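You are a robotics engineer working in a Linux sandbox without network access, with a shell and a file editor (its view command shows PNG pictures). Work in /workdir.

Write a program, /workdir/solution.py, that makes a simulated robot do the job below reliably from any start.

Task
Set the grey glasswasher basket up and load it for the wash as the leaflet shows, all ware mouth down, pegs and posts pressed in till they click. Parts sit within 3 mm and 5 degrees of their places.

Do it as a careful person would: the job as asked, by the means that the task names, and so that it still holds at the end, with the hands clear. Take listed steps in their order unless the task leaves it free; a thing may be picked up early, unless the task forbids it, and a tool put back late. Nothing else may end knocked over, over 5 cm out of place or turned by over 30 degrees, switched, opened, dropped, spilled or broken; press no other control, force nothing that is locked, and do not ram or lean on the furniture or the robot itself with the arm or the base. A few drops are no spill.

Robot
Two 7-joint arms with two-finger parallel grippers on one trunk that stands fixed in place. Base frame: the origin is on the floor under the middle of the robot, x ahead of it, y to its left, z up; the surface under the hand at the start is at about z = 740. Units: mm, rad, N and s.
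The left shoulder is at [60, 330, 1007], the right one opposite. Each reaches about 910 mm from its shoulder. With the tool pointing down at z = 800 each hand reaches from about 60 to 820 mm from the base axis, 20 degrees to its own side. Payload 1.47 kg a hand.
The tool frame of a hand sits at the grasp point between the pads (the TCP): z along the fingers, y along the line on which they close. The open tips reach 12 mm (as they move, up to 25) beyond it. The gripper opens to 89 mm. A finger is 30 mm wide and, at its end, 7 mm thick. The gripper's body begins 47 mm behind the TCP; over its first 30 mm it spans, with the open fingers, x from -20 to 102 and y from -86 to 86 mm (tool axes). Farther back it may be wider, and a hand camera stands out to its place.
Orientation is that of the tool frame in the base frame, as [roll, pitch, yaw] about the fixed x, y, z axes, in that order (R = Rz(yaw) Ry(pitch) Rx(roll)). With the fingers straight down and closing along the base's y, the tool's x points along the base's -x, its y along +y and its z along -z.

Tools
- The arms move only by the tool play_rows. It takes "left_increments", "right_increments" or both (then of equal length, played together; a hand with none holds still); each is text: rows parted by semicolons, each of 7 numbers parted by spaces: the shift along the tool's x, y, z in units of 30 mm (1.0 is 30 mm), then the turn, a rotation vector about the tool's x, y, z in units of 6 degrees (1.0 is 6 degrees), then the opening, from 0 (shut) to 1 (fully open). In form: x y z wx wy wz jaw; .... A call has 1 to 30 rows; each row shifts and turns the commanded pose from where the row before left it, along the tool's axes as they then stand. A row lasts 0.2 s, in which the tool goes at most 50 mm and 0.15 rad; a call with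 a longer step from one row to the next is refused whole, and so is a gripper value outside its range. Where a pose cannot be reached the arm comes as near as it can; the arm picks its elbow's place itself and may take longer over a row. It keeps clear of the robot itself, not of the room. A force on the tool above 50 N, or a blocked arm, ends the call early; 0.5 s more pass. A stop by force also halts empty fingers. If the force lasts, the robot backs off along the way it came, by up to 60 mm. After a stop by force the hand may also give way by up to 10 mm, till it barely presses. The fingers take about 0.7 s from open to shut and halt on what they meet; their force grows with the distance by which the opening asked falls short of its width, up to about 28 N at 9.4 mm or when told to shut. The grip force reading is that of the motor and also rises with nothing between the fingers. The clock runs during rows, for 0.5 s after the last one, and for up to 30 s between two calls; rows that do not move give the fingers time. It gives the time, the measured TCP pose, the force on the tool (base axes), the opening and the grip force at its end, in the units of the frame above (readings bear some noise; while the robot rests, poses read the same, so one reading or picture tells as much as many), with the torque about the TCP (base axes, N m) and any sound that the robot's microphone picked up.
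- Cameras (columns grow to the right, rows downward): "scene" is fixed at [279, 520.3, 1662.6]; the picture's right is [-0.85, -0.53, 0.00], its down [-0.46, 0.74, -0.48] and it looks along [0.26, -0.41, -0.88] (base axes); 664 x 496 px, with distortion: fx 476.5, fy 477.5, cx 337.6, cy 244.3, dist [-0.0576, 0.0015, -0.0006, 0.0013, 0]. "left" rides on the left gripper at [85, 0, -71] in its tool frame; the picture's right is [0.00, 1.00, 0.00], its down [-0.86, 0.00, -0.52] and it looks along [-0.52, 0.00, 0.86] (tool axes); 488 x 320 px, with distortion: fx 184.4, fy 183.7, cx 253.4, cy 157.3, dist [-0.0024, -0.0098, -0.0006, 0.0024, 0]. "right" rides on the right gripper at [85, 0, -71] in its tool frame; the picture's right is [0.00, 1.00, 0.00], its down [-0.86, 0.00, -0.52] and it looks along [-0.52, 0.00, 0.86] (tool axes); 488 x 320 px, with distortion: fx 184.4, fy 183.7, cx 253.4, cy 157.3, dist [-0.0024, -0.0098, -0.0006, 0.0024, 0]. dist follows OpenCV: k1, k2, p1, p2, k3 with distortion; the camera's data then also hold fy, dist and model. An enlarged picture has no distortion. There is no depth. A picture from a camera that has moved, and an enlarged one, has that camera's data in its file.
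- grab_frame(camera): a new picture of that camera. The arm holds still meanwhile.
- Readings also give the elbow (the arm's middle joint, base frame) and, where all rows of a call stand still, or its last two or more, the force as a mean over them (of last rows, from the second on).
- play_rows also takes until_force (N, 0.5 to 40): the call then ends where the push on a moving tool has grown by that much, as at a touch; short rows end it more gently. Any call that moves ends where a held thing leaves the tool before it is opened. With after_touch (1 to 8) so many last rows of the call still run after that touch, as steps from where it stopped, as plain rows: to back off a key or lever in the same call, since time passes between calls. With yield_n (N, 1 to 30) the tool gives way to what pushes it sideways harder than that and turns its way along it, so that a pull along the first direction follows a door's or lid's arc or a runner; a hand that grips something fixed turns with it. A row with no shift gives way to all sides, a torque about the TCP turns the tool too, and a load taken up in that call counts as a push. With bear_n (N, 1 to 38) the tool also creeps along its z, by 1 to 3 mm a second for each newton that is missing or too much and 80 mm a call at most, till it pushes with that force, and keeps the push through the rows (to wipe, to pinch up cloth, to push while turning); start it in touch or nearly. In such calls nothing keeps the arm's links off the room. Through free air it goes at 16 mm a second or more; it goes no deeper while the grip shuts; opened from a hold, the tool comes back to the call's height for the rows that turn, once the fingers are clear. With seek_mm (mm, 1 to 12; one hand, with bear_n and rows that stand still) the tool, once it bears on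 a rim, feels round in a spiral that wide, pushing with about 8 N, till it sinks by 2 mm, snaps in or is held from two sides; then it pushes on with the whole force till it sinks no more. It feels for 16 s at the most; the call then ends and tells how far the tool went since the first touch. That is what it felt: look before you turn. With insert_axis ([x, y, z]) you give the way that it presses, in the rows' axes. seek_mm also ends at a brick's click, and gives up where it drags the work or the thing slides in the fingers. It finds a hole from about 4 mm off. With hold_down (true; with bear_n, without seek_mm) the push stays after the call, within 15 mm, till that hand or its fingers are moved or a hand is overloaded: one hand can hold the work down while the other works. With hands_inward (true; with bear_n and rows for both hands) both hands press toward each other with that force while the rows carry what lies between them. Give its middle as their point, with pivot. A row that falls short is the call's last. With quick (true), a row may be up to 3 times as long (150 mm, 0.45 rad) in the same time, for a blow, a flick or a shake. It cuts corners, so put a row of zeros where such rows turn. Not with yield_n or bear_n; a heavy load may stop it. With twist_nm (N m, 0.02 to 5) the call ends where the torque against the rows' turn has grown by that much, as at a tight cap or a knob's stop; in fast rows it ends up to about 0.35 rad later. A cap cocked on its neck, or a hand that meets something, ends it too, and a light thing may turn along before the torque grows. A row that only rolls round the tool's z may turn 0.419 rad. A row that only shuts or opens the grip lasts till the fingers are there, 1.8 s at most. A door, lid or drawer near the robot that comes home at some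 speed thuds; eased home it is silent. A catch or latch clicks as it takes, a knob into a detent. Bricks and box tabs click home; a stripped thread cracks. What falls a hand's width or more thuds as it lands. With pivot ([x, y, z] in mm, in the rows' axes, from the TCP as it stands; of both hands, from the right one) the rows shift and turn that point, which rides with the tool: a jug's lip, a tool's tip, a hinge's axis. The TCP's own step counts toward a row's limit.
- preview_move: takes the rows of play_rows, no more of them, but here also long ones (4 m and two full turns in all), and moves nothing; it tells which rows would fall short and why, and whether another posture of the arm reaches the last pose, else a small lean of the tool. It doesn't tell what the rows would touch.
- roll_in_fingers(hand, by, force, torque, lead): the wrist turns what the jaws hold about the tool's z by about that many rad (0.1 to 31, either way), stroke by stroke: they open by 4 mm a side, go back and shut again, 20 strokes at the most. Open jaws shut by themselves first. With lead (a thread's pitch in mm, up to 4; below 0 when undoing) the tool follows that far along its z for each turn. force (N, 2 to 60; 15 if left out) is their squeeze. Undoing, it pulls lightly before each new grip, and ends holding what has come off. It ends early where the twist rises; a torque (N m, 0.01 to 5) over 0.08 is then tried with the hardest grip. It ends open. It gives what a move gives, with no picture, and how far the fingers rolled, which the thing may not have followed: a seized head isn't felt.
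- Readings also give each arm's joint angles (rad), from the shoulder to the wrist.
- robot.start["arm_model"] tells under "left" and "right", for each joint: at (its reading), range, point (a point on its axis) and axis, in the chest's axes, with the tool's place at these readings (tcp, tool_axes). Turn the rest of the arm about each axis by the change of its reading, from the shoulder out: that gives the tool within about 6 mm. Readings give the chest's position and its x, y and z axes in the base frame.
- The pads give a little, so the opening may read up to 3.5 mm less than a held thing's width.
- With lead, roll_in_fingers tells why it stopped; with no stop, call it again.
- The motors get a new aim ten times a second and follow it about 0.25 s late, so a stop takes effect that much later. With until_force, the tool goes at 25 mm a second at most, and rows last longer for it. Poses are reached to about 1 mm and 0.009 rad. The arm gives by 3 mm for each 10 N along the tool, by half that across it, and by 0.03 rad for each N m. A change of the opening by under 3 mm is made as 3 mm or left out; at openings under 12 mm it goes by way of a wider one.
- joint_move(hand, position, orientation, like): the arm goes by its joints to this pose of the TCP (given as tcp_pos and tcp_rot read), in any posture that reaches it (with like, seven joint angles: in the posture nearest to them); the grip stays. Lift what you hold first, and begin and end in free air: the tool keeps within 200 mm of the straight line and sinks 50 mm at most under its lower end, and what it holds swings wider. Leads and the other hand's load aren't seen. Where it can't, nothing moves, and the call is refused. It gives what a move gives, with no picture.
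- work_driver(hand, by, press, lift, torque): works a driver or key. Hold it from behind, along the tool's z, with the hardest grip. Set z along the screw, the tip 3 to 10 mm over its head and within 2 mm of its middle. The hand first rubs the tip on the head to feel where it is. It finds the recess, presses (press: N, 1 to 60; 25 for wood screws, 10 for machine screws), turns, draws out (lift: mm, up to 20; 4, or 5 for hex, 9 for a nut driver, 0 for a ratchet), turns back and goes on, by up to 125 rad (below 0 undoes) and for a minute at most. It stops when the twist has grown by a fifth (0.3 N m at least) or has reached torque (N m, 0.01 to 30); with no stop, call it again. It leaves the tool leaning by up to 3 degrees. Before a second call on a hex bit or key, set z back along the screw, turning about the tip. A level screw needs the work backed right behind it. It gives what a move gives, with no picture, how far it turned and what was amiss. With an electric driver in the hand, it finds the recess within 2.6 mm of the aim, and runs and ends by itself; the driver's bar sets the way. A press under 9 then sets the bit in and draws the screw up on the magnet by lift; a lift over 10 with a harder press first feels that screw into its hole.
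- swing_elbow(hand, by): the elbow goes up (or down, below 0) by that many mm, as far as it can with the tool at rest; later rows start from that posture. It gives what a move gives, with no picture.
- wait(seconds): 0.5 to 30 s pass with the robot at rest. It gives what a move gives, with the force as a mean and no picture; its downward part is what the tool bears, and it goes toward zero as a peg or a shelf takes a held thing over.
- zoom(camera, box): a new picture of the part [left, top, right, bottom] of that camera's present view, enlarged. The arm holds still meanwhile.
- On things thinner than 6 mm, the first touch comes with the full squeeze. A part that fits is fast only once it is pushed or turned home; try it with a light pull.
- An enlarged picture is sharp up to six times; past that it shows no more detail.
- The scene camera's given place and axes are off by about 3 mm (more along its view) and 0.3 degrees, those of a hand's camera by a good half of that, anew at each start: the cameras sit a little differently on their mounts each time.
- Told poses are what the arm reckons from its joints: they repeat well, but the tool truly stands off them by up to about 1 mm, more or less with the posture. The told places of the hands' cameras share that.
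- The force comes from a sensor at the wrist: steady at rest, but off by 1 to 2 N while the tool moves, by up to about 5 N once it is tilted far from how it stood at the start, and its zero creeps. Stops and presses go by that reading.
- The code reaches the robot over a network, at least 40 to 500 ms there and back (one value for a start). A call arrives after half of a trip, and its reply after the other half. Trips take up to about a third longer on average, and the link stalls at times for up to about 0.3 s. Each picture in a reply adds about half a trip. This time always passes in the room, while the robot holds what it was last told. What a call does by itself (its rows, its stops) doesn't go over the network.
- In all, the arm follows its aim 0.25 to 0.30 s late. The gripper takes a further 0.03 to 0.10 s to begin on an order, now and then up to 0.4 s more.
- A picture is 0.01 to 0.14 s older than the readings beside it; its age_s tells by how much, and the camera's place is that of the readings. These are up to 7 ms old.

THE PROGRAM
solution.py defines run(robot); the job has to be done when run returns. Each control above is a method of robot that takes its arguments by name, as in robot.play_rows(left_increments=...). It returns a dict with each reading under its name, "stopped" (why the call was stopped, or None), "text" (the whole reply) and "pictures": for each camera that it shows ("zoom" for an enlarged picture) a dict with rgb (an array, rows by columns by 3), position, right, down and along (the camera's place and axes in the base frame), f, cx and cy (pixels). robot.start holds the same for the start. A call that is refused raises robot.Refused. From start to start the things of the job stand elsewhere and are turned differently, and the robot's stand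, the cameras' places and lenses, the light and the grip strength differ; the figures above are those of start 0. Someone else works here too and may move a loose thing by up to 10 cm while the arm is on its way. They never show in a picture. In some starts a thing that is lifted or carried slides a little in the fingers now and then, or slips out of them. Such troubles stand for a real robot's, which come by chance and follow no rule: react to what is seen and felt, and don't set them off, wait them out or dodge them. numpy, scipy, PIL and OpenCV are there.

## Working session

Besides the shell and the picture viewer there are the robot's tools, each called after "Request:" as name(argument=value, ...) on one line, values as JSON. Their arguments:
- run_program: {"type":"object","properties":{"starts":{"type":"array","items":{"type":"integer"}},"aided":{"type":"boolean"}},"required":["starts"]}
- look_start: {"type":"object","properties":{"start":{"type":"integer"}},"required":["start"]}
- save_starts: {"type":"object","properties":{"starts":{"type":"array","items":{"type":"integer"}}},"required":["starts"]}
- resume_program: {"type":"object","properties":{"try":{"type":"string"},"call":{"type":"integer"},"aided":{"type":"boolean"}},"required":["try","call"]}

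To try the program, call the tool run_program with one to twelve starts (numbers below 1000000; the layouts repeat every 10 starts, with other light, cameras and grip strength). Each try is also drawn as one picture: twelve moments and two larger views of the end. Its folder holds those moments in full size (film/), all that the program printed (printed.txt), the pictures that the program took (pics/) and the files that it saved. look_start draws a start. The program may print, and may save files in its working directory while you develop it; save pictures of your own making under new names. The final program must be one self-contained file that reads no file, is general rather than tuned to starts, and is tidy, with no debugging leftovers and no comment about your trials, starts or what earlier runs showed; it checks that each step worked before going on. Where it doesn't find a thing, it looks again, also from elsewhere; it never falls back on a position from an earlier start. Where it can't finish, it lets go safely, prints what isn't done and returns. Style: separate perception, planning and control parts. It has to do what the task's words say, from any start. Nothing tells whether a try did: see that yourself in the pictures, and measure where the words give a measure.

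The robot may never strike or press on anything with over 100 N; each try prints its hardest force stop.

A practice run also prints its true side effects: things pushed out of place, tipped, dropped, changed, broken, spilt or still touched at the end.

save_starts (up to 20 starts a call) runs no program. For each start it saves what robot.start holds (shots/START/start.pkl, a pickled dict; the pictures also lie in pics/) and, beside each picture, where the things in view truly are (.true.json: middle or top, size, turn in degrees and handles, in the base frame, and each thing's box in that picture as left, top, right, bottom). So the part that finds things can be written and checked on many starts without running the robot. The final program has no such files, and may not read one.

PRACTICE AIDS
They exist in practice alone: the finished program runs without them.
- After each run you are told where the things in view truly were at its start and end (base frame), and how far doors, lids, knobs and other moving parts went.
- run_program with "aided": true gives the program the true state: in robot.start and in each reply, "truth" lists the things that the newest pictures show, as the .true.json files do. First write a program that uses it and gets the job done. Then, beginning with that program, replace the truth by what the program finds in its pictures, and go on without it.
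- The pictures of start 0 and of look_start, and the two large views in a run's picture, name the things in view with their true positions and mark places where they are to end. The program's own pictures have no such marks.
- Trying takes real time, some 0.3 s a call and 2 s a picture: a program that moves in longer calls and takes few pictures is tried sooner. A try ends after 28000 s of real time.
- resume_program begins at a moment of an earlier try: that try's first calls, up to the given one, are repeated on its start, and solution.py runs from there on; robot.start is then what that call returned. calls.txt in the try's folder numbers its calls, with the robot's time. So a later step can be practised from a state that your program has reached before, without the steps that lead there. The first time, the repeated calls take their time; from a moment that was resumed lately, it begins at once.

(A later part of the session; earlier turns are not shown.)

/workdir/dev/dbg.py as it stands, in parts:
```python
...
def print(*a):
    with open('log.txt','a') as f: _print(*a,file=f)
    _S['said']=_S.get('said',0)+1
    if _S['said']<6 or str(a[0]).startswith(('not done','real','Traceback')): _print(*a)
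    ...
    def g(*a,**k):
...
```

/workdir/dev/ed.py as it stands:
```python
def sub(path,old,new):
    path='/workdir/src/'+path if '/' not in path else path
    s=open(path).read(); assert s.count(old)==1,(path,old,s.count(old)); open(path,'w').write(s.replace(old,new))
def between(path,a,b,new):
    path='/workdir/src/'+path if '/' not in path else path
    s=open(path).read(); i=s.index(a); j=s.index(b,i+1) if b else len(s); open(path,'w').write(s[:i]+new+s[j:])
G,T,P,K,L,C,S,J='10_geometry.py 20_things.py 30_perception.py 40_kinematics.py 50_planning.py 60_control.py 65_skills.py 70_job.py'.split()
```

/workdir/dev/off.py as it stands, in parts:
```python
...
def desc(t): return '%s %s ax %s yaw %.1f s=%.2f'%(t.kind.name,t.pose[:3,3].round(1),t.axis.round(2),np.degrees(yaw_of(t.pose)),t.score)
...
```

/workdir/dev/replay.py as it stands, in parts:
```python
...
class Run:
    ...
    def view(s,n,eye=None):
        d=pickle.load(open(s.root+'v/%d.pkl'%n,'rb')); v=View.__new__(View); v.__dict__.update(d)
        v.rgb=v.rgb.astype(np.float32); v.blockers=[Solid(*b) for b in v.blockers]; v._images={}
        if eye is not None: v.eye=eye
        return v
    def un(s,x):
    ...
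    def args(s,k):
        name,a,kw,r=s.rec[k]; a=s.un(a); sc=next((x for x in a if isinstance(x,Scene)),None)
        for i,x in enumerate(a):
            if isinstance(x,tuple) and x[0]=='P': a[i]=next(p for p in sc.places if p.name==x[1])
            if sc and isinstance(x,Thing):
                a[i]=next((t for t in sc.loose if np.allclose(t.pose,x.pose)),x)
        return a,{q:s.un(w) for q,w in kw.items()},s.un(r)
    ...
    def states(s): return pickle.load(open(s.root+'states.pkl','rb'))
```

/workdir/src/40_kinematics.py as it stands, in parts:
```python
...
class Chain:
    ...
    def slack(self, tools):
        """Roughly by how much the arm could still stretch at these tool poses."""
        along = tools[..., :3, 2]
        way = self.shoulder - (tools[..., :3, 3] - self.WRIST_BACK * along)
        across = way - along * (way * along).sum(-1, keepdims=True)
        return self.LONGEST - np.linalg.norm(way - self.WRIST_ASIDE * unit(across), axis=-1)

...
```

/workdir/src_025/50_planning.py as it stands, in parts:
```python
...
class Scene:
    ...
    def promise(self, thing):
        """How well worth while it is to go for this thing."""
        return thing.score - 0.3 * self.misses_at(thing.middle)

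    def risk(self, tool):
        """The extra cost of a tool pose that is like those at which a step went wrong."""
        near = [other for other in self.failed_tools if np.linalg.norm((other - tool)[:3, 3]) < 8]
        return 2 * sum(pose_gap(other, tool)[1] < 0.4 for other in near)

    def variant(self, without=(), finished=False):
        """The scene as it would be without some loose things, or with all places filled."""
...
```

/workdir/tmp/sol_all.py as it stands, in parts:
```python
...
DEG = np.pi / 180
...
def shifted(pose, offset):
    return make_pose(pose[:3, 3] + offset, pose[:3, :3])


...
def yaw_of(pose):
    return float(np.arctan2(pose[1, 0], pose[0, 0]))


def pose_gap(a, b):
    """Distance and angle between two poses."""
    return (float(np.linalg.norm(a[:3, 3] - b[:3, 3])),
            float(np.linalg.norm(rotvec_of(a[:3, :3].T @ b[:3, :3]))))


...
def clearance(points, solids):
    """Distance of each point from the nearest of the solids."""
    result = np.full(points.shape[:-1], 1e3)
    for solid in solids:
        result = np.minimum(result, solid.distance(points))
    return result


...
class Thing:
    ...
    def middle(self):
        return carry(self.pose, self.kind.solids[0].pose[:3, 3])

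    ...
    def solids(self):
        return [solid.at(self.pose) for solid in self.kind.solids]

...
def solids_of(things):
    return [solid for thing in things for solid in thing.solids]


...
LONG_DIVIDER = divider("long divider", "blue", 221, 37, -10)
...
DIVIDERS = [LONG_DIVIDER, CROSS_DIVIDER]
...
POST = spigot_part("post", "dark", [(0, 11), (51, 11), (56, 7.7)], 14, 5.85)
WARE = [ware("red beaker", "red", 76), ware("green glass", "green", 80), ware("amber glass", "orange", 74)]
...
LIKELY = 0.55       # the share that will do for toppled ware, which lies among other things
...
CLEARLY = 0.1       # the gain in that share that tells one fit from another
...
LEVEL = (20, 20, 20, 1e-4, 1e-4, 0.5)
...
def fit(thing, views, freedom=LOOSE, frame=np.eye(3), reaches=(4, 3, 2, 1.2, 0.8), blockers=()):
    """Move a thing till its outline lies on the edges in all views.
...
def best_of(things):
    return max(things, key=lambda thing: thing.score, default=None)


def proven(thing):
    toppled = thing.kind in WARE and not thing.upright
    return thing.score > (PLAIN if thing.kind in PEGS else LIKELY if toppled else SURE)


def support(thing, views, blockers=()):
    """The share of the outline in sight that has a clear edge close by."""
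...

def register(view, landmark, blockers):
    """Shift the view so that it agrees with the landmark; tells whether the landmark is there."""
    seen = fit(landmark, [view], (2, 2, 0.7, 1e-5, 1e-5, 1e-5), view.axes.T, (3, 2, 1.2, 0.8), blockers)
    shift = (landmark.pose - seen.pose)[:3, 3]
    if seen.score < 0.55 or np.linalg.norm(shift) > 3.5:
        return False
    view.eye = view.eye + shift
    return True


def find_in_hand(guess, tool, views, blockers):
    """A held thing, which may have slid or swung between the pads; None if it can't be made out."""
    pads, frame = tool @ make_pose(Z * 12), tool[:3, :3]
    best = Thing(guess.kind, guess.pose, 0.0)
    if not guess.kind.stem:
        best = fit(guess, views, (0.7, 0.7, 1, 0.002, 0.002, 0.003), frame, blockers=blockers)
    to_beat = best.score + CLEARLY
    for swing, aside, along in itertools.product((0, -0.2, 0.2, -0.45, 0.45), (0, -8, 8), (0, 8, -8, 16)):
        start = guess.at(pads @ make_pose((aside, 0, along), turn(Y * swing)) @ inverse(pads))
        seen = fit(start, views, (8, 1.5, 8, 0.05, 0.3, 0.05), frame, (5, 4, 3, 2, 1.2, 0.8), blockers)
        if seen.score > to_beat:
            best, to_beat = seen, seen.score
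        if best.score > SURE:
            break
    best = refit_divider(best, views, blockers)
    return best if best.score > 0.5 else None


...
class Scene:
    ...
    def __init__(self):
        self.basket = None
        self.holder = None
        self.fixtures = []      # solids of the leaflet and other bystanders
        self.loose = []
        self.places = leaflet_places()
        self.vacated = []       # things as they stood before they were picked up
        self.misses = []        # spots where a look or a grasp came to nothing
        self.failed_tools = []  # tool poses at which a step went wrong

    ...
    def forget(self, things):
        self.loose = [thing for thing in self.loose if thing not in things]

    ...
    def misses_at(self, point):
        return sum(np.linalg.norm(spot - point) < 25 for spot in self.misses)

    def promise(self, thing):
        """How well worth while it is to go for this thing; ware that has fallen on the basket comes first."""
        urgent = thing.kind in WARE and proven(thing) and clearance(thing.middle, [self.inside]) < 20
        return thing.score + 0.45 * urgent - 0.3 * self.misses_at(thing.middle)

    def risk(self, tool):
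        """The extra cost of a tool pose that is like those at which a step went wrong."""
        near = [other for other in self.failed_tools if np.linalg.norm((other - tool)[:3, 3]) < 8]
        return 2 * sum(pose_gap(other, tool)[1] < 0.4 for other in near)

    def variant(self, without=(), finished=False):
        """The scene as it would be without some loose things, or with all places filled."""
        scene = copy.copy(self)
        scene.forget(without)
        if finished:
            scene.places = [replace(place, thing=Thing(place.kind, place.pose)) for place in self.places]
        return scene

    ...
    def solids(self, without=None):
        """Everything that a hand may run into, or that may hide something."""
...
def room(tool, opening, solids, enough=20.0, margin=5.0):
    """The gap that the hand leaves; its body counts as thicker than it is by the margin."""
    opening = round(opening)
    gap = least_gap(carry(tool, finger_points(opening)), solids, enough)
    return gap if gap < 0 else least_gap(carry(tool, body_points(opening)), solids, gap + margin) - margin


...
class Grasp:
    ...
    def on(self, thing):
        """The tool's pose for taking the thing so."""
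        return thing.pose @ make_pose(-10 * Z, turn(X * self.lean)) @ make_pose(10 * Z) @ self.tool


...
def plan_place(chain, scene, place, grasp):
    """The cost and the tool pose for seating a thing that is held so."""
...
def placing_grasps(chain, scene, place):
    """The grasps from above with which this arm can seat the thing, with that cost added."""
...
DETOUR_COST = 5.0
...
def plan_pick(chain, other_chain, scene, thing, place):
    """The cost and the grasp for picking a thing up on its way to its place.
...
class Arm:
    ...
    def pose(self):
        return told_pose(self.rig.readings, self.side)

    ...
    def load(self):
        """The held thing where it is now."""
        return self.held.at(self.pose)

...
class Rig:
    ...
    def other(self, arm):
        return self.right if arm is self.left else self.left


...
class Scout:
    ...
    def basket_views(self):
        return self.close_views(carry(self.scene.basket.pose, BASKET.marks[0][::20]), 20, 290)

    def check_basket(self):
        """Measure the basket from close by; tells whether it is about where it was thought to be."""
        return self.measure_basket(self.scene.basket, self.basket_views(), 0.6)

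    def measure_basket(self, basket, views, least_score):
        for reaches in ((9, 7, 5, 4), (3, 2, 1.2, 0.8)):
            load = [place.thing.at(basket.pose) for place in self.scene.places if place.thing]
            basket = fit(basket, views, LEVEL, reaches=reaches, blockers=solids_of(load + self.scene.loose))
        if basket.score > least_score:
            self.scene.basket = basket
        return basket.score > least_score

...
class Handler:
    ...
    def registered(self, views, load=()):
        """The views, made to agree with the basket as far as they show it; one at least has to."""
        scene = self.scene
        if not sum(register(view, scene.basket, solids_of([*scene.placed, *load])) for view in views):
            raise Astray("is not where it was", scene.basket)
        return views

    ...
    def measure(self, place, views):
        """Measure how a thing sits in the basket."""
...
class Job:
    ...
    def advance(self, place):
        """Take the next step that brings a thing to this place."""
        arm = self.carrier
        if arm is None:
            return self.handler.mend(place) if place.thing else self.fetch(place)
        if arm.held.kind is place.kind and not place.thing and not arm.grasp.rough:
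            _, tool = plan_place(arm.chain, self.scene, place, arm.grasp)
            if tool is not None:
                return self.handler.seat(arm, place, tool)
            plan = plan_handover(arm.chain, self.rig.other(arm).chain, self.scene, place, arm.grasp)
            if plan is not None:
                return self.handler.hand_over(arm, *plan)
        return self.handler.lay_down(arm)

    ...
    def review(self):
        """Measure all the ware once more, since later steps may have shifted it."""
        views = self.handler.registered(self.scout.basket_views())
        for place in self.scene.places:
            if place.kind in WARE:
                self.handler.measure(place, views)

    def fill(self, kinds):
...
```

```bash
cd /workdir/dev; ./build.sh >/dev/null 2>&1; cat > e15.py <<'E'
from replay import *
import re
for s in sys.argv[1:]:
    r=Run('031_start'+s); st=r.states(); L=open(r.root+'log.txt').read().split('\n')
    for i,line in enumerate(L):
        m=re.match(r'\[ *\d+ #(\d+)\] +> review',line)
        if not m: continue
        c=int(m.group(1)); sc=r.un(st[max(q for q in st if q<c)][0])
        ln=next(l for l in L[i:] if ' measure ' in l); ns=list(map(int,re.findall(r'v(\d+)',ln))); views=[r.view(n) for n in ns]
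        for p in sc.places:
            if not p.thing and (p.kind in WARE or sc.places[-2].thing): p.thing=Thing(p.kind,p.pose)
        sc.loose=[t for t in sc.loose if t.kind is POST]
        b=sc.basket; B=solids_of(sc.placed+sc.loose); s0=support(b,views,B); out=[]
        for RR in (((9,7,5,4),(3,2,1.2,.8)),((4,3,2,1.2,.8),)):
            n=b
            for reaches in RR: n=fit(n,views,LEVEL,reaches=reaches,blockers=B)
            out.append('%s yaw %.2f s%.2f'%((n.pose-b.pose)[:3,3].round(1),(yaw_of(n.pose)-yaw_of(b.pose))/DEG,n.score))
        print(s,c,'old %.2f'%s0,*out,flush=True)
E
PYTHONPATH=.:$PYTHONPATH python e15.py 70 71 72 73 74 75 76 77 78 79; cat build.sh; head -12 off.py
```

```text
70 718 old 0.62 [0.3 1.6 0.6] yaw -0.12 s0.87 [0.3 1.6 0.6] yaw -0.12 s0.87
70 968 old 0.55 [0.  1.7 0.2] yaw -0.22 s0.90 [0.  1.7 0.2] yaw -0.22 s0.90
71 743 old 0.53 [1.  1.8 0.4] yaw -0.10 s0.89 [1.  1.8 0.4] yaw -0.10 s0.89
71 975 old 0.15 [ 2.   2.4 -0.2] yaw -0.35 s0.87 [ 2.   2.4 -0.2] yaw -0.35 s0.87
72 759 old 0.85 [ 0.7 -0.4  0.2] yaw 0.33 s0.94 [ 0.7 -0.4  0.2] yaw 0.33 s0.94
73 780 old 0.91 [ 0.1 -0.1  0.3] yaw 0.00 s0.91 [ 0.1 -0.1  0.3] yaw 0.00 s0.91
73 1007 old 0.83 [-0.5 -0.   0.3] yaw -0.00 s0.86 [-0.5 -0.   0.3] yaw -0.00 s0.86
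74 758 old 0.85 [-0.1  0.1 -0.1] yaw 0.06 s0.85 [-0.1  0.1 -0.1] yaw 0.06 s0.85
74 1059 old 0.82 [-0.   0.5 -0.1] yaw 0.14 s0.83 [-0.   0.5 -0.1] yaw 0.14 s0.83
75 919 old 0.75 [-0.2  1.2 -0. ] yaw 0.30 s0.93 [-0.2  1.2 -0. ] yaw 0.30 s0.93
75 1186 old 0.72 [-0.2  1.3  0.3] yaw 0.30 s0.90 [-0.2  1.3  0.3] yaw 0.30 s0.90
76 700 old 0.90 [ 0.3 -0.2  0.5] yaw 0.12 s0.91 [ 0.3 -0.2  0.5] yaw 0.12 s0.91
76 967 old 0.88 [ 0.4 -0.1  0.2] yaw 0.03 s0.88 [ 0.4 -0.1  0.2] yaw 0.03 s0.88
77 689 old 0.88 [0.1 0.3 0.2] yaw -0.03 s0.91 [0.1 0.3 0.2] yaw -0.03 s0.91
77 924 old 0.89 [-0.   0.6  0.3] yaw -0.06 s0.89 [-0.   0.6  0.3] yaw -0.06 s0.89
78 1059 old 0.55 [ 1.7  0.8 -0.1] yaw 0.11 s0.85 [ 1.7  0.8 -0.1] yaw 0.11 s0.85
78 1311 old 0.64 [ 1.1  1.  -0.3] yaw 0.33 s0.84 [ 1.1  1.  -0.3] yaw 0.33 s0.84
79 719 old 0.56 [-0.8  1.5  0.1] yaw 0.18 s0.92 [-0.8  1.5  0.1] yaw 0.18 s0.92
79 979 old 0.59 [-0.4  1.5 -0. ] yaw 0.19 s0.88 [-0.4  1.5 -0. ] yaw 0.19 s0.88
#!/bin/bash
cd /workdir; cat src/*.py "$@" > solution.py; python -m pyflakes solution.py 2>/dev/null; python -c "import solution"
import sys,glob,json,time,pickle
src=''.join(open(f).read() for f in sorted(glob.glob('/workdir/src/*.py')))
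if open('/workdir/tmp/sol_all.py').read()!=src: open('/workdir/tmp/sol_all.py','w').write(src)
sys.path.insert(0,'/workdir/tmp')
from sol_all import *
import sol_all
np.set_printoptions(precision=2,suppress=True,linewidth=160)
def loadpic(f):
    d=json.load(open(f[:-4]+'.json')); d={k:(np.array(v,float) if isinstance(v,list) else v) for k,v in d.items()}
    d['rgb']=cv2.imread(f)[:,:,::-1].copy(); return d
def toolpose(pic):
    r,d,a=[np.array(pic[k]) for k in('right','down','along')]
```

```bash
cd /workdir/dev; cat > e16.py <<'E'
from replay import *
import re
for s in sys.argv[1:]:
    r=Run('031_start'+s); out=[]
    for line in open(r.root+'log.txt'):
        m=re.match(r'\[ *\d+ #(\d+)\] +find_in_hand r(\d+)',line)
        if not m: continue
        c,k=map(int,m.groups()); name,a,kw,res=r.rec[k]
        d=[np.linalg.norm(v[2]-pickle.load(open(r.root+'v/%d.pkl'%v[1],'rb'))['eye']) for v in a[2]]
        if max(d)>0: out.append('%s%.1f'%(a[0][1].split()[-1][:2],max(d))+'!'*(min(d)==0))
    print(s,' '.join(out))
E
PYTHONPATH=.:$PYTHONPATH python e16.py 70 71 73 76 77 79
```

```text
Traceback (most recent call last):
  File "/workdir/dev/e16.py", line 10, in <module>
    if max(d)>0: out.append('%s%.1f'%(a[0][1].split()[-1][:2],max(d))+'!'*(min(d)==0))
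                                                                      ~~~^^~~~~~~~~~~
TypeError: can't multiply sequence by non-int of type 'numpy.bool'
```

```bash
cd /workdir/dev; sed -i "s/'!'\*(min(d)==0)/'!'*int(min(d)==0)/" e16.py; PYTHONPATH=.:$PYTHONPATH python e16.py 70 71 73 76 77 78 79
```

```text
70 di1.4 di1.4 di1.5 di1.3 di1.3 di1.3 di1.1 di1.2 di1.2 pe0.7 pe0.5 pe0.5 pe0.5 pe1.5 pe1.5 be1.2 be1.3 be1.5 be1.4 be1.2 be1.2 be1.2 gl1.7 gl1.5 gl1.7 gl1.6 gl1.4 gl1.3 gl1.5 gl1.3 gl1.7 gl1.7 gl1.9 gl1.8 gl1.8 gl1.6 gl1.5 po1.8 po1.9 po1.7 po1.1 po1.4 po1.8 po1.7 po2.0 po1.7
71 di1.4 di1.6 di1.6 di1.5 di2.1 di1.7 di2.6 di2.9 di2.2 di2.2 pe1.2 pe1.2 pe3.1 pe3.1 pe3.0 pe3.3 pe1.7 pe1.7 be2.6 be3.1 be1.6 be1.5 be2.2 be2.0 gl1.7 gl2.3 gl2.5 gl2.5 gl1.7 gl1.9 gl2.6 gl2.5 gl2.5 gl2.3 gl2.5 gl1.8 gl1.7 po1.5 po1.4 po1.3 po1.4 po2.9 po2.6 po2.5 po2.8 po2.5 po2.6
73 di0.9 di0.9 di0.6 di0.7 di0.8 di0.9 di0.8 di0.9 di0.9 pe0.2 pe0.4 pe1.3 pe1.3 pe2.7 pe2.3 be3.1! be1.0 be0.8 be1.2 be1.0 be0.6 be0.7 be0.7 be0.7 gl1.2 gl1.5 gl1.1 gl1.3 gl1.0 gl1.1 gl1.1 gl1.1 gl1.1 gl0.6 gl0.7 gl0.6 gl0.7 po0.4 po0.6 po0.8 po0.7 po0.7 po1.0 po1.0 po0.9 po1.0
76 di1.0 di0.9 di0.8 di0.7 di0.4 di0.4 di0.4 di0.4 pe0.5 pe0.3 pe1.6 pe1.5 pe1.5 pe1.6 be0.6 be0.6 be1.3 be1.3 be1.2 be0.6 be0.7 gl0.5 gl0.5 gl0.4 gl0.2 gl0.5 gl0.4 gl0.5 gl0.4 gl0.3 gl0.9 gl0.6 gl0.6 gl0.5 gl0.6 po0.6 po0.6 po1.1 po0.8 po0.9 po1.6 po1.5 po0.5 po0.6
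77 di0.4 di0.4 di1.0 di0.9 di1.0 pe1.1 pe1.2 pe1.1 pe1.1 pe0.6 pe0.7 be1.0 be1.0 be0.9 be0.6 be0.5 be0.4 gl0.5 gl0.5 gl0.7 gl0.3 gl0.3 gl0.4 gl0.6 gl0.5 gl0.4 gl0.7 gl0.4 gl0.6 gl0.3 gl0.3 po0.4 po0.4 po1.1 po0.9 po0.9 po0.7 po0.6 po0.6 po0.6 po0.9 po0.2! po0.1!
78 di1.4 di1.5 di1.6 di0.7 di1.4 di1.2 di1.4 di1.4 di2.5 di2.8 di2.6 pe2.2 pe2.2 pe2.3 pe2.5 pe2.5 pe2.5 pe2.5 be3.3 be3.2 be2.7 be2.9 be2.8 be2.9 be2.7 be2.7 be2.9 be2.9 be2.8 be2.9 be1.4 be2.2 be2.3 be3.4 be3.3 be3.3 be1.5! be1.6! be1.7! gl3.0 gl2.9 gl1.1! gl1.3! gl3.4 gl1.4! gl3.4 gl3.4 gl2.8 gl2.8 gl3.3 gl3.3 gl2.9 gl1.5! gl1.6! po3.1 po3.1 po2.3! po3.4 po3.3 po1.3! po1.5! po3.2 po1.6! po1.8! po1.6! po1.8! po2.6 po2.7
79 di1.2 di1.0 di2.1 di1.6 di1.8 di0.6! di1.6 pe1.4 pe1.4 pe1.3 pe1.6 pe1.8 pe1.7 be1.9 be2.0 be2.0 be1.5 be1.6 be1.9 be1.9 gl2.7 gl2.6 gl1.7 gl1.7 gl1.6 gl1.7 gl2.4 gl2.3 gl2.1 gl1.5 gl1.5 gl1.2 gl1.1 po1.9 po1.8 po2.8 po2.4 po1.7 po1.8 po1.5 po1.6
```

```bash
cd /workdir; cp -r src src_031b; cd dev; cat > p1.py <<'E'
from ed import *
between(P,'def register(','def find_in_hand(','''def register(view, landmark, blockers):
    """Shift the view so that it agrees with the landmark; tells by how much, endless if that is not there."""
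    def fit_from(offset):
        start = Thing(landmark.kind, shifted(landmark.pose, offset @ view.axes))
        return fit(start, [view], (2, 2, 0.7, 1e-5, 1e-5, 1e-5), view.axes.T, (3, 2, 1.2, 0.8), blockers)

    first = fit_from(0 * X)
    # One edge of a thin wall may have been taken for the other.
    rivals = [fit_from(3 * way) for way in (X, -X, Y, -Y) if first.score < 1 - CLEARLY]
    fits = [first] + [rival for rival in rivals if rival.score > first.score + CLEARLY]
    seen = best_of(thing for thing in fits if thing.score > LIKELY and pose_gap(thing.pose, landmark.pose)[0] < 4)
    if seen is None:
        return np.inf
    view.eye = view.eye + (landmark.pose - seen.pose)[:3, 3]
    return pose_gap(seen.pose, landmark.pose)[0]


''')
sub(S,'''        if not sum(register(view, scene.basket, solids_of([*scene.placed, *load])) for view in views):
            raise Astray''','''        shifts = [register(view, scene.basket, solids_of([*scene.placed, *load])) for view in views]
        scene.nudged = max(shifts) > 1.7
        if np.isinf(shifts).all():
            raise Astray''')
sub(S,'''        return self.measure_basket(self.scene.basket, self.basket_views(), 0.6)
''','''        self.scene.nudged = False
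        return self.measure_basket(self.scene.basket, self.basket_views(), 0.6)
''')
sub(L,'''        self.holder = None
        self.fixtures''','''        self.nudged = False     # whether the basket seems to have crept since it was measured
        self.holder = None
        self.fixtures''')
sub(J,'''        arm = self.carrier
        if arm is None:
            return self.handler.mend''','''        arm = self.carrier
        if self.scene.nudged:
            self.scout.check_basket()
        if arm is None:
            return self.handler.mend''')
sub(J,'''        views = self.handler.registered(self.scout.basket_views())
        for place in self.scene.places:
            if place.kind in WARE:
                self.handler.measure(place, views)
''','''        views = self.scout.basket_views()
        self.scout.measure_basket(self.scene.basket, views, 0.6)
        self.handler.registered(views)
        for place in self.scene.places:
            if place.kind in WARE:
                self.handler.measure(place, views)
''')
E
python p1.py; grep -n "def best_of" -A4 ../src/*.py; ./build.sh; PYTHONPATH=.:$PYTHONPATH python e11.py 55 d "[(655,150),(655,200)]"
```

```text
../src/30_perception.py:308:def best_of(things):
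../src/30_perception.py-309-    return max(things, key=lambda thing: thing.score, default=None)
../src/30_perception.py-310-
../src/30_perception.py-311-
../src/30_perception.py-312-def proven(thing):
55 655 150 1.7Ll0s11  9.2Rl3s-0 1.1Rl0s34 7s
55 655 200 0.9L  infR/11.8Ll16s-2 5.0Rl6s9 10s
```

```bash
cd /workdir; grep -n "plan_pick.*divider\|> pick.*divider\|^left cross\|> seat.*divider\|measure .*divider\|lay_down\|hand_over.*" runs/031_start75/log.txt | head -50 | cut -c1-210; cat dev/x1.py
```

```text
63:[  103 #45]  plan_pick r55 far long divider -> [3.14 <G p[70.3  0.   2.5] z[-0.41 -0.   -0.91] w3.0/19.0 c2.75>]  
64:[  103 #45]  plan_pick r56 far long divider -> [1.62 <G p[40.2 -0.   2.5] z[-0.41  0.   -0.91] w3.0/19.0 c1.07>]  (4s)
65:[  103 #45]  > pick <long divider [ 636.7 -171.2  794.2] ax[ 0. -0.  1.] yaw85.5 s0.92> [v24 v25] <G p[40.2 -0.   2.5] z[-0.41  0.   -0.91] w3.0/19.0 c1.07> left
72:[  129 #55]  > seat left far long divider <T [689.7 191.7 797. ] z[-0.   -0.41 -0.91] x[ 0.   -0.91  0.41]>
81:[  162 #74]   measure  far long divider [v29 v30] -> None ERR [0.31 0.48 0.27] 0.5mm 0.4deg s0.91 clicks 0 
86:[  181 #82]  plan_pick r68 near long divider -> [0.75 <G p[-35.3   0.    4. ] z[ 0.21 -0.   -0.98] w3.0/19.0 c0.49>]  (5s)
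87:[  181 #82]  plan_pick r69 near long divider -> [5.95 <G p[70.3  0.  10.5] z[-0.41 -0.   -0.91] w3.0/19.0 c4.92 lean-6>]  (7s)
88:[  181 #82]  > pick <long divider [ 686.5 -175.2  793.9] ax[-0.  0.  1.] yaw85.5 s0.98> [v31 v32] <G p[-35.3   0.    4. ] z[ 0.21 -0.   -0.98] w3.0/19.0 c0.49> right
95:[  204 #89]  > seat right near long divider <T [620.2 115.2 798. ] z[ 0.    0.21 -0.98] x[0.   0.98 0.21]>
107:[  235 #110]   measure  near long divider [v38 v39] -> None ERR [ 0.31 -0.28 -0.26] 0.4mm 0.7deg s0.97 clicks 0 
111:[  251 #117]  plan_pick r84 left cross divider -> [5.07 <G p[-89.6   0.    9. ] z[ 0.21 -0.   -0.98] w3.0/19.0 c4.32 lean-3>]  
112:[  251 #117]  plan_pick r85 left cross divider -> [inf None]  (2s)
113:[  251 #117]  > pick <cross divider [ 786.1 -183.7  794. ] ax[-0.01  0.    1.  ] yaw85.6 s0.85> [v40 v41] <G p[-89.6   0.    9. ] z[ 0.21 -0.   -0.98] w3.0/19.0 c4.32 lean-3> right
120:[  271 #126]  > seat right left cross divider <T [565.2 188.1 802. ] z[ 0.2   0.   -0.98] x[0.98 0.   0.2 ]>
150:left cross divider: it did not go in
152:[  332 #171]  > seat right left cross divider <T [565.6 187.4 802. ] z[ 0.21  0.   -0.98] x[0.98 0.   0.21]>
173:left cross divider: it did not go in
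175:[  383 #205]  > seat right left cross divider <T [565.8 186.6 801.5] z[ 0.2   0.   -0.98] x[0.98 0.   0.2 ]>
199:left cross divider: it did not go in
201:[  436 #243]  > seat right left cross divider <T [565.4 186.3 801. ] z[ 0.21  0.   -0.98] x[ 0.98 -0.    0.21]>
225:left cross divider: it did not go in
227:[  490 #281]  > seat right left cross divider <T [565.1 185.6 801.4] z[ 0.21  0.   -0.98] x[ 0.98 -0.    0.21]>
254:left cross divider: it did not go in
256:[  551 #331]  > seat right left cross divider <T [567.  185.7 801. ] z[ 0.21  0.   -0.98] x[ 0.98 -0.    0.21]>
260:left cross divider: the cross divider has shifted in the fingers
262:[  562 #338]  > seat right left cross divider <T [565.8 185.3 801.7] z[ 0.08  0.03 -1.  ] x[ 1.   -0.    0.08]>
281:left cross divider: the basket is not where it was
290:[  630 #388]   measure  left cross divider [v77 v78 v79] -> None ERR [-3.43 -0.08  0.71] 3.5mm 1.1deg s0.93 clicks 0 
291:[  630 #388]   plan_pick r148 left cross divider -> [1.70 <G p[-66.3   0.    2.5] z[ 0.41 -0.   -0.91] w3.0/19.0 c1.36>]  (2s)
292:[  630 #388]   plan_pick r149 left cross divider -> [0.01 <G p[0.  0.  4.6] z[ 0. -0. -1.] w3.0/19.0 c0.00>]  (4s)
299:[  651 #397]  > seat left left cross divider <T [649.  184.1 799. ] z[-0.  0. -1.] x[ 1.  0. -0.]>
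311:[  681 #423]   measure  left cross divider [v85 v86] -> None ERR [0.27 0.39 0.26] 0.5mm 0.3deg s0.89 clicks 0 
315:[  697 #430]  plan_pick r164 right cross divider -> [0.77 <G p[-5.1  0.   4. ] z[ 0.21 -0.   -0.98] w3.0/19.0 c0.52>]  (3s)
316:[  697 #430]  plan_pick r165 right cross divider -> [inf None]  (6s)
317:[  697 #430]  > pick <cross divider [ 737.  -179.4  794.2] ax[ 0.01 -0.    1.  ] yaw85.6 s0.97> [v87 v88] <G p[-5.1  0.   4. ] z[ 0.21 -0.   -0.98] w3.0/19.0 c0.52> right
324:[  718 #438]  > seat right right cross divider <T [643.7 111.  798.2] z[ 0.21 -0.   -0.98] x[ 0.98 -0.    0.21]>
336:[  751 #464]   measure  right cross divider [v94 v95] -> None ERR [ 0.58 -0.36 -0.09] 0.7mm 0.3deg s0.95 clicks 0 
357:[  786 #479]  > hand_over right <T [669.6 -71.9 890.1] z[0.   0.77 0.64] x[-1.  0. -0.]> <G p[ 0.  -0.  30.1] z[-0.  0. -1.] w18.0/30.0 c0.00>
400:[  899 #531]  > hand_over right <T [669.6 -71.9 890.1] z[0.   0.77 0.64] x[ 1. -0.  0.]> <G p[-0.   0.  30.1] z[ 0. -0. -1.] w18.0/30.0 c0.00>
444:[ 1014 #583]  > hand_over right <T [669.6 -71.9 890.1] z[0.   0.77 0.64] x[ 1.  0. -0.]> <G p[ 0.   0.  30.1] z[-0. -0. -1.] w18.0/30.0 c0.00>
748:[ 1759 #939]  > hand_over right <T [669.6 -71.9 890.1] z[0.   0.94 0.34] x[ 0.94  0.12 -0.32]> <G p[-6.7 -1.2 60.2] z[ 0.2   0.04 -0.98] w22.0/34.0 c0.49>
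813:[ 1990 #1011]  > hand_over right <T [669.6 -71.9 890.1] z[0.   0.5  0.87] x[ 0.94 -0.3   0.17]> <G p[-4.5 12.4 57.6] z[ 0.14 -0.38 -0.91] w22.0/34.0 c0.77>
855:[ 2114 #1061]  > hand_over right <T [669.6 -71.9 890.1] z[0.   0.77 0.64] x[ 0.94  0.22 -0.26]> <G p[ 0.   0.  53.1] z[-0. -0. -1.] w22.0/34.0 c0.00>
927:[ 2352 #1146]  > hand_over right <T [669.6 -71.9 890.1] z[0.   0.77 0.64] x[ 0.94  0.22 -0.26]> <G p[-0.   0.  53.1] z[ 0. -0. -1.] w22.0/34.0 c0.01>
RESUME=('021_start55',124)
def AFTER(job):
    sc=job.scene
    for t in sc.vacated: sc.forget(sc.shadows_of(t))
    job.rig.right.chain.LONGEST=568; job.rig.left.chain.LONGEST=585
    _log('holder',_d(sc.holder))
    job.fill(DIVIDERS)
    _log('holder',_d(sc.holder))
```

```bash
cd /workdir/dev; cat > e17.py <<'E'
from replay import *
r=Run('031_start75')
def show(c,g): return '%.2f'%c,g and (g.tool[:3,3].round(1),g.tool[:3,2].round(2),round(g.lean/DEG),round(g.cost,2))
for k in (84,85):
    a,kw,res=r.args(k); t0=time.time(); print(k,show(*plan_pick(*a)),'%.0fs'%(time.time()-t0))
    print('  place',sorted([(round(g.cost,1),g.tool[:3,3].round(0).tolist()) for g in placing_grasps(a[0],a[2],a[4])])[:4])
    a[2].misses.append(a[3].middle); t0=time.time(); c,g=plan_pick(*a); print('  miss',show(c,g),'%.0fs'%(time.time()-t0))
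E
PYTHONPATH=.:$PYTHONPATH python e17.py
```

```text
84 ('9.03', (array([-61.4,   0. ,   9. ]), array([ 0.21, -0.  , -0.98]), -3, np.float64(8.16))) 0s
  place [(np.float64(1.4), [-66.0, 0.0, 2.0]), (np.float64(1.6), [66.0, 0.0, 2.0]), (np.float64(3.1), [-66.0, 0.0, 7.0]), (np.float64(3.1), [-66.0, 0.0, 7.0])]
  miss ('8.12', (array([-84.5,   0. ,  12.6]), array([ 0.,  0., -1.]), -6, np.float64(4.86))) 7s
85 ('inf', None) 1s
  place [(np.float64(0.0), [0.0, 0.0, 5.0]), (np.float64(0.2), [-5.0, 0.0, 4.0]), (np.float64(0.2), [5.0, 0.0, 4.0]), (np.float64(0.7), [-56.0, 0.0, 5.0])]
  miss ('inf', None) 1s
```

```bash
cd /workdir/dev; cat > e18.py <<'E'
from replay import *
for s in sys.argv[1:]:
  r=Run('031_start%s'%s); st=r.states(); k=min(st); R,L=r.chains['right'],r.chains['left']
  for order in (1,-1):
    sc=r.un(st[k][0]); sc.loose=[t for t in sc.loose if t.score>0.85 or t.kind is not POST and t.score>0.55]; out=[]
    for p in sc.places[:4]:
        t=sorted([t for t in sc.loose if t.kind is p.kind],key=lambda t:order*t.middle[0])[0]
        c,g,a,b=min([(*plan_pick(a,b,sc,t,p),a,b) for a,b in((R,L),(L,R))],key=lambda x:x[0])
        out.append('x%.0f(%.2f) %.1f%s'%(t.middle[0],t.score,c,'RL'[a is L])); sc.forget([t]); p.thing=Thing(p.kind,p.pose)
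    print(s,sc.basket.pose[:2,3].round(),order,' | '.join(out),flush=True)
E
(PYTHONPATH=.:$PYTHONPATH python e18.py 70 71 72 73 74 > ../tmp/o1 &  PYTHONPATH=.:$PYTHONPATH python e18.py 75 76 77 78 79 > ../tmp/o2; wait); cat ../tmp/o1 ../tmp/o2
```

```text
70 [554. 100.] 1 x568(0.93) 0.3R | x618(0.88) 0.3R | x667(0.88) 0.2R | x717(0.95) 0.2R
70 [554. 100.] -1 x618(0.88) 0.3R | x568(0.93) 0.3R | x717(0.95) 0.2R | x667(0.88) 0.2R
71 [555.  -1.] 1 x536(0.86) 0.3R | x586(0.90) 0.3R | x635(0.71) 0.2R | x686(0.65) 0.2R
71 [555.  -1.] -1 x586(0.90) 0.3R | x536(0.86) 0.3R | x686(0.65) 0.2R | x635(0.71) 0.2R
72 [555. -50.] 1 x536(0.96) 0.3R | x586(0.91) 0.3R | x635(0.79) 0.2R | x686(0.65) 0.2R
72 [555. -50.] -1 x586(0.91) 0.3R | x536(0.96) 0.3R | x686(0.65) 0.2R | x635(0.79) 0.2R
73 [604.   0.] 1 x585(0.97) 0.3R | x635(0.93) 0.3R | x686(0.80) 0.2R | x734(0.65) 0.2R
73 [604.   0.] -1 x635(0.93) 0.3R | x585(0.97) 0.3R | x734(0.65) 0.2R | x686(0.80) 0.2R
74 [605.   1.] 1 x580(0.85) 0.3R | x631(0.82) 0.3R | x682(0.59) 0.2R | x730(0.62) 0.2R
74 [605.   1.] -1 x631(0.82) 0.3R | x580(0.85) 0.3R | x730(0.62) 0.2R | x682(0.59) 0.2R
75 [655. 151.] 1 x638(0.98) 1.7L | x688(0.89) 0.7R | x737(0.77) 6.3R | x787(0.79) 3.5R
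75 [655. 151.] -1 x688(0.89) 3.2R | x638(0.98) 0.8R | x787(0.79) 9.0R | x737(0.77) 1.1R
76 [504.  51.] 1 x486(0.95) 0.3R | x536(0.96) 0.3R | x586(0.74) 0.2R | x635(0.77) 0.2R
76 [504.  51.] -1 x536(0.96) 0.3R | x486(0.95) 0.3R | x635(0.77) 0.2R | x586(0.74) 0.2R
77 [605.   1.] 1 x586(0.96) 0.3R | x636(0.96) 0.3R | x687(0.68) 0.2R | x734(0.72) 0.2R
77 [605.   1.] -1 x636(0.96) 0.3R | x586(0.96) 0.3R | x734(0.72) 0.2R | x687(0.68) 0.2R
78 [604. 150.] 1 x586(0.94) 0.5L | x636(0.85) 0.5R | x687(0.66) 1.1R | x736(0.65) 0.5R
78 [604. 150.] -1 x636(0.85) 0.8L | x586(0.94) 0.5R | x736(0.65) 1.1R | x687(0.66) 0.4R
79 [554.  -0.] 1 x564(0.80) 0.3R | x613(0.78) 0.3R | x664(0.72) 0.2R | x713(0.72) 0.2R
79 [554.  -0.] -1 x613(0.78) 0.3R | x564(0.80) 0.3R | x713(0.72) 0.2R | x664(0.72) 0.2R
```

```bash
cd /workdir/dev; cat > e19.py <<'E'
from replay import *
r=Run('031_start75'); st=r.states(); k=min(st); R,L=r.chains['right'],r.chains['left']
sc=r.un(st[k][0]); sc.loose=[t for t in sc.loose if t.score>0.85 or t.kind is not POST and t.score>0.55]
for p in sc.places[:2]: p.thing=Thing(p.kind,p.pose)
sc.loose=[t for t in sc.loose if t.kind is not LONG_DIVIDER]
p=sc.places[2]
def show(c,g): return '%.2f'%c,g and (g.tool[:3,3].round(1),g.tool[:3,2].round(2),round(g.lean/DEG),round(float(g.cost),2))
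for t in sorted([t for t in sc.loose if t.kind is p.kind],key=lambda t:t.middle[0]):
    sc.misses=[]
    c,g=plan_pick(R,L,sc,t,p); print(desc(t),show(c,g)); tool=g.on(t); S=sc.variant([t]).solids()
    pl=plan_place(R,sc,p,g)[1]
    print('  pick slack %.0f room %.1f  place slack %.0f room %.1f'%(R.slack(tool),room(tool,g.opening,S),R.slack(pl),room(pl,g.opening,sc.solids(p))))
    sc.misses=[t.middle]; t0=time.time(); c,g=plan_pick(R,L,sc,t,p); print('  miss',show(c,g),time.time()-t0)
E
PYTHONPATH=.:$PYTHONPATH python e19.py; cat ../src/40_kinematics.py
```

```text
cross divider [ 736.6 -178.1  794.7] ax [-0. -0.  1.] yaw 85.6 s=0.77 ('6.28', (array([-66.3,   0. ,  10.5]), array([ 0.41, -0.  , -0.91]), -6, 4.76))
  pick slack 66 room 2.0  place slack 30 room 5.0
  miss ('4.20', (array([-84.5,   0. ,   4.6]), array([ 0.,  0., -1.]), 0, 1.46)) 9.79984736442566
cross divider [ 786.4 -183.1  794.3] ax [-0.01  0.    1.  ] yaw 85.5 s=0.79 ('9.03', (array([-61.4,   0. ,   9. ]), array([ 0.21, -0.  , -0.98]), -3, 8.16))
  pick slack 0 room 14.2  place slack -5 room 4.1
  miss ('7.91', (array([-84.5,   0. ,  12.6]), array([ 0.,  0., -1.]), -6, 4.86)) 6.718606472015381
# =============================================================================
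# Planning: what the arms reach
# =============================================================================

class Chain:
    """The joints of one arm, from the model that the robot tells at the start."""

    WRIST_BACK = 247.0     # from the TCP back to the level of the sixth joint
    WRIST_ASIDE = 76.0     # from the tool's axis to the sixth joint
    FOREARM = 270.0        # the straight part of it, back from the sixth joint
    LINK_RADIUS = 60.0
    LONGEST = 628.0        # from the shoulder to the sixth joint, a little short of stretched
    RESERVE = 10.0         # by how much more it may be stretched at need
    MOST_FOLDED = 2.85     # the elbow's angle
    JOINT_STIFFNESS = np.array([1500, 1500, 1000, 1000, 1000, 800, 800])    # N m to a rad
    TOOL_GIVE = np.array([0.15, 0.15, 0.3])                                 # mm to a N, along the tool's axes

    def __init__(self, start, side):
        model = start["arm_model"][side]
        chest = make_pose(start["chest position"], np.transpose(start["chest axes"]))
        self.zero = np.array(model["at"])
        self.low, self.high = np.transpose(model["range"])
        self.points = carry(chest, model["point"])
        self.axes = unit(np.array(model["axis"]) @ chest[:3, :3].T)
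        self.tool = chest @ make_pose(model["tcp"], Rotation.from_matrix(np.transpose(model["tool_axes"])).as_matrix())
        self.shoulder = self.points[0]
        self.base_sense = np.sign(self.axes[0, 2])

    def frames(self, joints):
        """The tool's pose, and for each joint a point on its axis and the axis."""
        pose, points, axes = np.eye(4), [], []
        for point, axis, angle in zip(self.points, self.axes, joints - self.zero):
            points.append(carry(pose, point))
            axes.append(pose[:3, :3] @ axis)
            spin = turn(axis * angle)
            pose = pose @ make_pose(point - spin @ point, spin)
        return pose @ self.tool, np.array(points), np.array(axes)

    def forward(self, joints):
        """The tool's pose and the Jacobian, whose shifts count in units of 300 mm."""
        pose, points, axes = self.frames(joints)
        return pose, np.vstack([np.cross(axes, pose[:3, 3] - points).T / 300, axes.T])

    def middle_lines(self, joints):
        """The ends of the straight pieces that lead from the shoulder to the wrist."""
        pose, points, axes = self.frames(joints)
        shoulder, elbow, wrist = points[[0, 3, 4]]
        bends = [shoulder, elbow, wrist + self.FOREARM * axes[4] * np.sign(axes[4] @ (elbow - wrist)), wrist,
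                 pose[:3, 3] - self.WRIST_BACK * pose[:3, 2]]
        return list(zip(bends, bends[1:]))

    def link_solids(self, joints):
        return [Solid.link(start, end, self.LINK_RADIUS) for start, end in self.middle_lines(joints)]

    def link_points(self, joints):
        return np.vstack([np.linspace(start, end, 9) for start, end in self.middle_lines(joints)])

    def approach(self, joints, goal, rounds, level_elbow=False):
        """Joint angles nearer to the goal, with no regard to the last joint's range."""
        for _ in range(rounds):
            pose, jacobian = self.forward(joints)
            error = np.r_[(goal[:3, 3] - pose[:3, 3]) / 300, rotvec_of(goal[:3, :3] @ pose[:3, :3].T)]
            if level_elbow:
                jacobian, error = np.vstack([jacobian, np.eye(7)[2]]), np.r_[error, -joints[2]]
            if np.abs(error).max() < 5e-4:
                return joints, True
            step = jacobian.T @ np.linalg.solve(jacobian @ jacobian.T + 2e-4 * np.eye(len(error)), error)
            joints = joints + step * min(1, 0.5 / np.abs(step).max())
            joints[:6] = np.clip(joints[:6], self.low[:6] + 0.03, self.high[:6] - 0.03)
        return joints, False

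    def track(self, joints, poses):
        """The joint angles at each of the poses, as the arm goes from one to the next."""
        for pose in poses:
            joints, _ = self.approach(joints, pose, 3)
            yield joints

    def posture(self, goal):
        """Elbow-up joint angles for a tool pose, or None if it is out of easy reach."""
        if self.slack(goal) < -self.RESERVE:
            return None
        wrist = goal[:3, 3] - self.WRIST_BACK * goal[:3, 2] - self.shoulder
        joints = np.array([self.base_sense * np.arctan2(wrist[1], wrist[0]), 0.3, 0, 1.6, 0, 1.2, 0])
        start = self.forward(joints)[0]
        for pose in blend(start, goal, 0.5, 300):
            joints, _ = self.approach(joints, pose, 2, True)
        joints, reached = self.approach(joints, goal, 15, True)
        joints[6] = (joints[6] + np.pi) % (2 * np.pi) - np.pi
        easy = abs(joints[6]) < self.high[6] - 0.35 and joints[5] > 0.2 and joints[3] < 2.65 and abs(joints[4]) < 2.2
        return joints if reached and easy else None

    def slack(self, tools):
        """Roughly by how much the arm could still stretch at these tool poses."""
        along = tools[..., :3, 2]
        way = self.shoulder - (tools[..., :3, 3] - self.WRIST_BACK * along)
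        across = way - along * (way * along).sum(-1, keepdims=True)
        return self.LONGEST - np.linalg.norm(way - self.WRIST_ASIDE * unit(across), axis=-1)

    def give(self, joints, force):
        """The shift and the turn by which the tool gives way to a force."""
        pose, jacobian = self.forward(joints)
        motion = jacobian @ (0.3 * force @ jacobian[:3] / self.JOINT_STIFFNESS)
        return 300 * motion[:3] + pose[:3, :3] @ (self.TOOL_GIVE * (force @ pose[:3, :3])), motion[3:]

    def winding(self, joints, start, goal):
        """The extra roll (none or a full turn) that keeps the last joint in range on the way."""
        *_, joints = self.track(joints, blend(start, goal, 0.3, 100))
        pose, jacobian = self.forward(joints)
        return -2 * np.pi * np.round(joints[6] / (2 * np.pi)) * np.sign(jacobian[3:, 6] @ pose[:3, 2])


def swing_and_roll(start, goal):
    """Split the turn between two poses into a swing of the tool's z and a roll about it."""
    swing = unit(np.cross(start[:3, 2], goal[:3, 2])) * angle_between(start[:3, 2], goal[:3, 2])
    rest = (turn(swing) @ start[:3, :3]).T @ goal[:3, :3]
    return swing, np.arctan2(rest[1, 0], rest[0, 0])


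def blend(start, goal, angle_step, step, extra_roll=0.0, eased=False):
    """Poses from the start (left out) to the goal, no farther apart than the steps."""
    swing, roll = swing_and_roll(start, goal)
    roll += extra_roll
    way = goal[:3, 3] - start[:3, 3]
    length = max(np.linalg.norm(way) / step, np.hypot(np.linalg.norm(swing), roll) / angle_step, 1e-3)
    strides = np.ones(int(np.ceil(length)))
    if eased and length > 1:
        strides = np.r_[0.35, 0.7, np.ones(int(np.ceil(max(length - 2.1, 0)))), 0.7, 0.35]
    return [make_pose(start[:3, 3] + share * way, turn(share * swing) @ start[:3, :3] @ turn(share * roll * Z))
            for share in np.cumsum(strides) / strides.sum()]
```

```bash
cd /workdir/dev; cat > p2.py <<'E'
from ed import *
sub(L,'''        """How well worth while it is to go for this thing; ware that has fallen on the basket comes first."""
        urgent = thing.kind in WARE and proven(thing) and clearance(thing.middle, [self.inside]) < 20
        return thing.score + 0.45 * urgent - 0.3 * self.misses_at(thing.middle)
''','''        """How well worth while it is to go for this thing.

        Ware that has fallen on the basket comes first, and of two dividers the nearer.
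        """
        urgent = thing.kind in WARE and proven(thing) and clearance(thing.middle, [self.inside]) < 20
        in_front = thing.kind in DIVIDERS and any(other.kind is thing.kind and other.middle[0] > thing.middle[0]
                                                  for other in self.loose)
        return thing.score + 0.45 * urgent + 0.2 * in_front - 0.3 * self.misses_at(thing.middle)
''')
sub(J,'''            if tool is not None:
                return self.handler.seat''','''            if tool is not None and self.scene.risk(tool) < DETOUR_COST:
                return self.handler.seat''')
E
python p2.py; cd ..; n=$(grep -n "^left cross divider: the cross divider is no" runs/031_start79/log.txt | cut -d: -f1); sed -n "$((n-8)),$((n+40))p" runs/031_start79/log.txt | cut -c1-200
```

```text
[  280 #123]  > inspect <cross divider [ 664.3 -278.7  793.7] ax[ 0. -0.  1.] yaw97.4 s0.72>
[  290 #128]   steady_fit r96 [v46 v47] -> <cross divider [ 659.9 -277.8  793.9] ax[0. 0. 1.] yaw97.4 s0.95>  
[  290 #128]   refit_divider r97 [v46 v47] -> <cross divider [ 659.9 -277.8  793.9] ax[0. 0. 1.] yaw97.4 s0.95>  
[  290 #128]  plan_pick r98 left cross divider -> [0.20 <G p[-0.  -0.   4.6] z[ 0.  0. -1.] w3.0/19.0 c0.02>]  (2s)
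[  290 #128]  plan_pick r99 left cross divider -> [9.03 <G p[66.3 -0.  12.5] z[-0.41  0.   -0.91] w3.0/19.0 c7.19 lean-10>]  (2s)
[  290 #128]  > pick <cross divider [ 659.9 -277.8  793.9] ax[0. 0. 1.] yaw97.4 s0.95> [v46 v47] <G p[-0.  -0.   4.6] z[ 0.  0. -1.] w3.0/19.0 c0.02> right
[  302 #131]   fit r100 [v46 v47 v48] -> <cross divider [ 659.9 -277.7  794. ] ax[0. 0. 1.] yaw97.5 s0.74>  
[  302 #131]   support r101 [v48] -> 0.35  
left cross divider: the cross divider is no longer where it was
[  302 #131]  > look_round <cross divider [ 659.9 -277.8  793.9] ax[0. 0. 1.] yaw97.4 s0.95>
[  315 #138]   support r102 [v49 v50 v51] -> 0.73  
[  315 #138]   find_dividers r103 cross divider [v49 v50 v51] [-467.76  -87.76] -> [<cross divider [ 711.  -271.2  795.7] ax[-0.  0.  1.] yaw97.5 s0.90> <cross divider [ 662.8 -277.3  793.1] ax[ 0. -0
[  315 #138]   find_fallen_dividers r104 cross divider [v49 v50 v51] [-467.76  -87.76] -> [<cross divider [ 675.  -276.2  747.9] ax[ 0.26  0.04 -0.96] yaw-82.6 s0.88> <cross divider [ 712.1 -271.   79
[  315 #138]   support r105 [v49 v50 v51] -> 0.64  
[  315 #138]   support r106 [v49 v50 v51] -> 0.90  
[  315 #138]   support r107 [v49 v50 v51] -> 0.69  
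[  315 #138]  > inspect <cross divider [ 675.  -276.2  747.9] ax[ 0.26  0.04 -0.96] yaw-82.6 s0.90>
[  327 #142]   steady_fit r108 [v52 v53] -> <cross divider [ 671.2 -277.2  751.3] ax[ 0.25  0.06 -0.97] yaw-82.2 s0.75>  
[  327 #142]   refit_divider r109 [v52 v53] -> <cross divider [ 659.9 -278.4  794.9] ax[ 0.01 -0.01  1.  ] yaw-82.6 s0.96>  (2s)
[  327 #142]  plan_pick r110 left cross divider -> [inf None]  (2s)
[  327 #142]  plan_pick r111 left cross divider -> [inf None]  (2s)
left cross divider: the cross divider lies where it can't be taken
[  327 #142]  > inspect <cross divider [ 713.3 -272.4  795.4] ax[-0.  0.  1.] yaw97.5 s0.72>
[  340 #146]   steady_fit r112 [v54 v55] -> <cross divider [ 709.9 -271.   795.2] ax[-0.  0.  1.] yaw97.3 s0.90>  
[  340 #146]   refit_divider r113 [v54 v55] -> <cross divider [ 709.9 -271.   795.2] ax[-0.  0.  1.] yaw97.3 s0.90>  
[  340 #146]  plan_pick r114 left cross divider -> [inf None]  (5s)
[  340 #146]  plan_pick r115 left cross divider -> [inf None]  (3s)
left cross divider: the cross divider lies where it can't be taken
[  340 #146]  > inspect <cross divider [ 668.9 -278.2  807.9] ax[-0.95 -0.12  0.28] yaw-82.7 s0.69>
[  352 #150]   steady_fit r116 [v56 v57] -> <cross divider [ 667.2 -275.9  806.7] ax[-0.95 -0.11  0.29] yaw-82.6 s0.67>  
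[  352 #150]   refit_divider r117 [v56 v57] -> <cross divider [ 709.9 -270.7  795.2] ax[-0.  0.  1.] yaw-82.6 s0.99>  (2s)
[  352 #150]  > look_round <cross divider [ 668.9 -278.2  807.9] ax[-0.95 -0.12  0.28] yaw-82.7 s0.69>
[  366 #156]   support r118 [v58 v59 v60] -> 0.71  
[  366 #156]   support r119 [v58 v59 v60] -> 0.89  
[  366 #156]   support r120 [v58 v59 v60] -> 0.90  
[  366 #156]   find_dividers r121 cross divider [v58 v59 v60] [-465.39  -85.39] -> [<cross divider [ 710.9 -272.9  794.7] ax[-0.  0.  1.] yaw97.3 s0.89> <cross divider [ 660.6 -276.6  794.7] ax[0. 0. 
[  366 #156]   find_fallen_dividers r122 cross divider [v58 v59 v60] [-465.39  -85.39] -> [<cross divider [ 710.8 -273.   795.5] ax[-0.  0.  1.] yaw97.4 s0.96> <cross divider [ 669.  -277.3  761.6] ax
[  366 #156]   support r123 [v58 v59 v60] -> 0.76  
[  366 #156]   support r124 [v58 v59 v60] -> 0.92  
[  366 #156]   support r125 [v58 v59 v60] -> 0.97  
[  366 #156]   support r126 [v58 v59 v60] -> 0.70  
[  366 #156]   support r127 [v58 v59 v60] -> 0.56  
[  366 #156]  > inspect <cross divider [ 709.9 -270.7  795.2] ax[-0.  0.  1.] yaw-82.6 s0.99>
[  378 #160]   steady_fit r128 [v61 v62] -> <cross divider [ 710.7 -271.1  795.7] ax[-0.  0.  1.] yaw-82.7 s0.97>  
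[  378 #160]   refit_divider r129 [v61 v62] -> <cross divider [ 710.7 -271.1  795.7] ax[-0.  0.  1.] yaw-82.7 s0.97>  
[  378 #160]  plan_pick r130 left cross divider -> [0.20 <G p[0.  0.  4.6] z[ 0. -0. -1.] w3.0/19.0 c0.02>]  (7s)
[  378 #160]  plan_pick r131 left cross divider -> [14.53 <G p[-94.5   0.   12.5] z[ 0.41  0.   -0.91] w3.0/19.0 c10.60 lean16>]  (6s)
[  378 #160]  > pick <cross divider [ 710.7 -271.1  795.7] ax[-0.  0.  1.] yaw-82.7 s0.97> [v61 v62] <G p[0.  0.  4.6] z[ 0. -0. -1.] w3.0/19.0 c0.02> right
[  396 #163]   fit r132 [v61 v62 v63] -> <cross divider [ 710.9 -271.1  795.9] ax[-0.  0.  1.] yaw-82.7 s0.98>  
```

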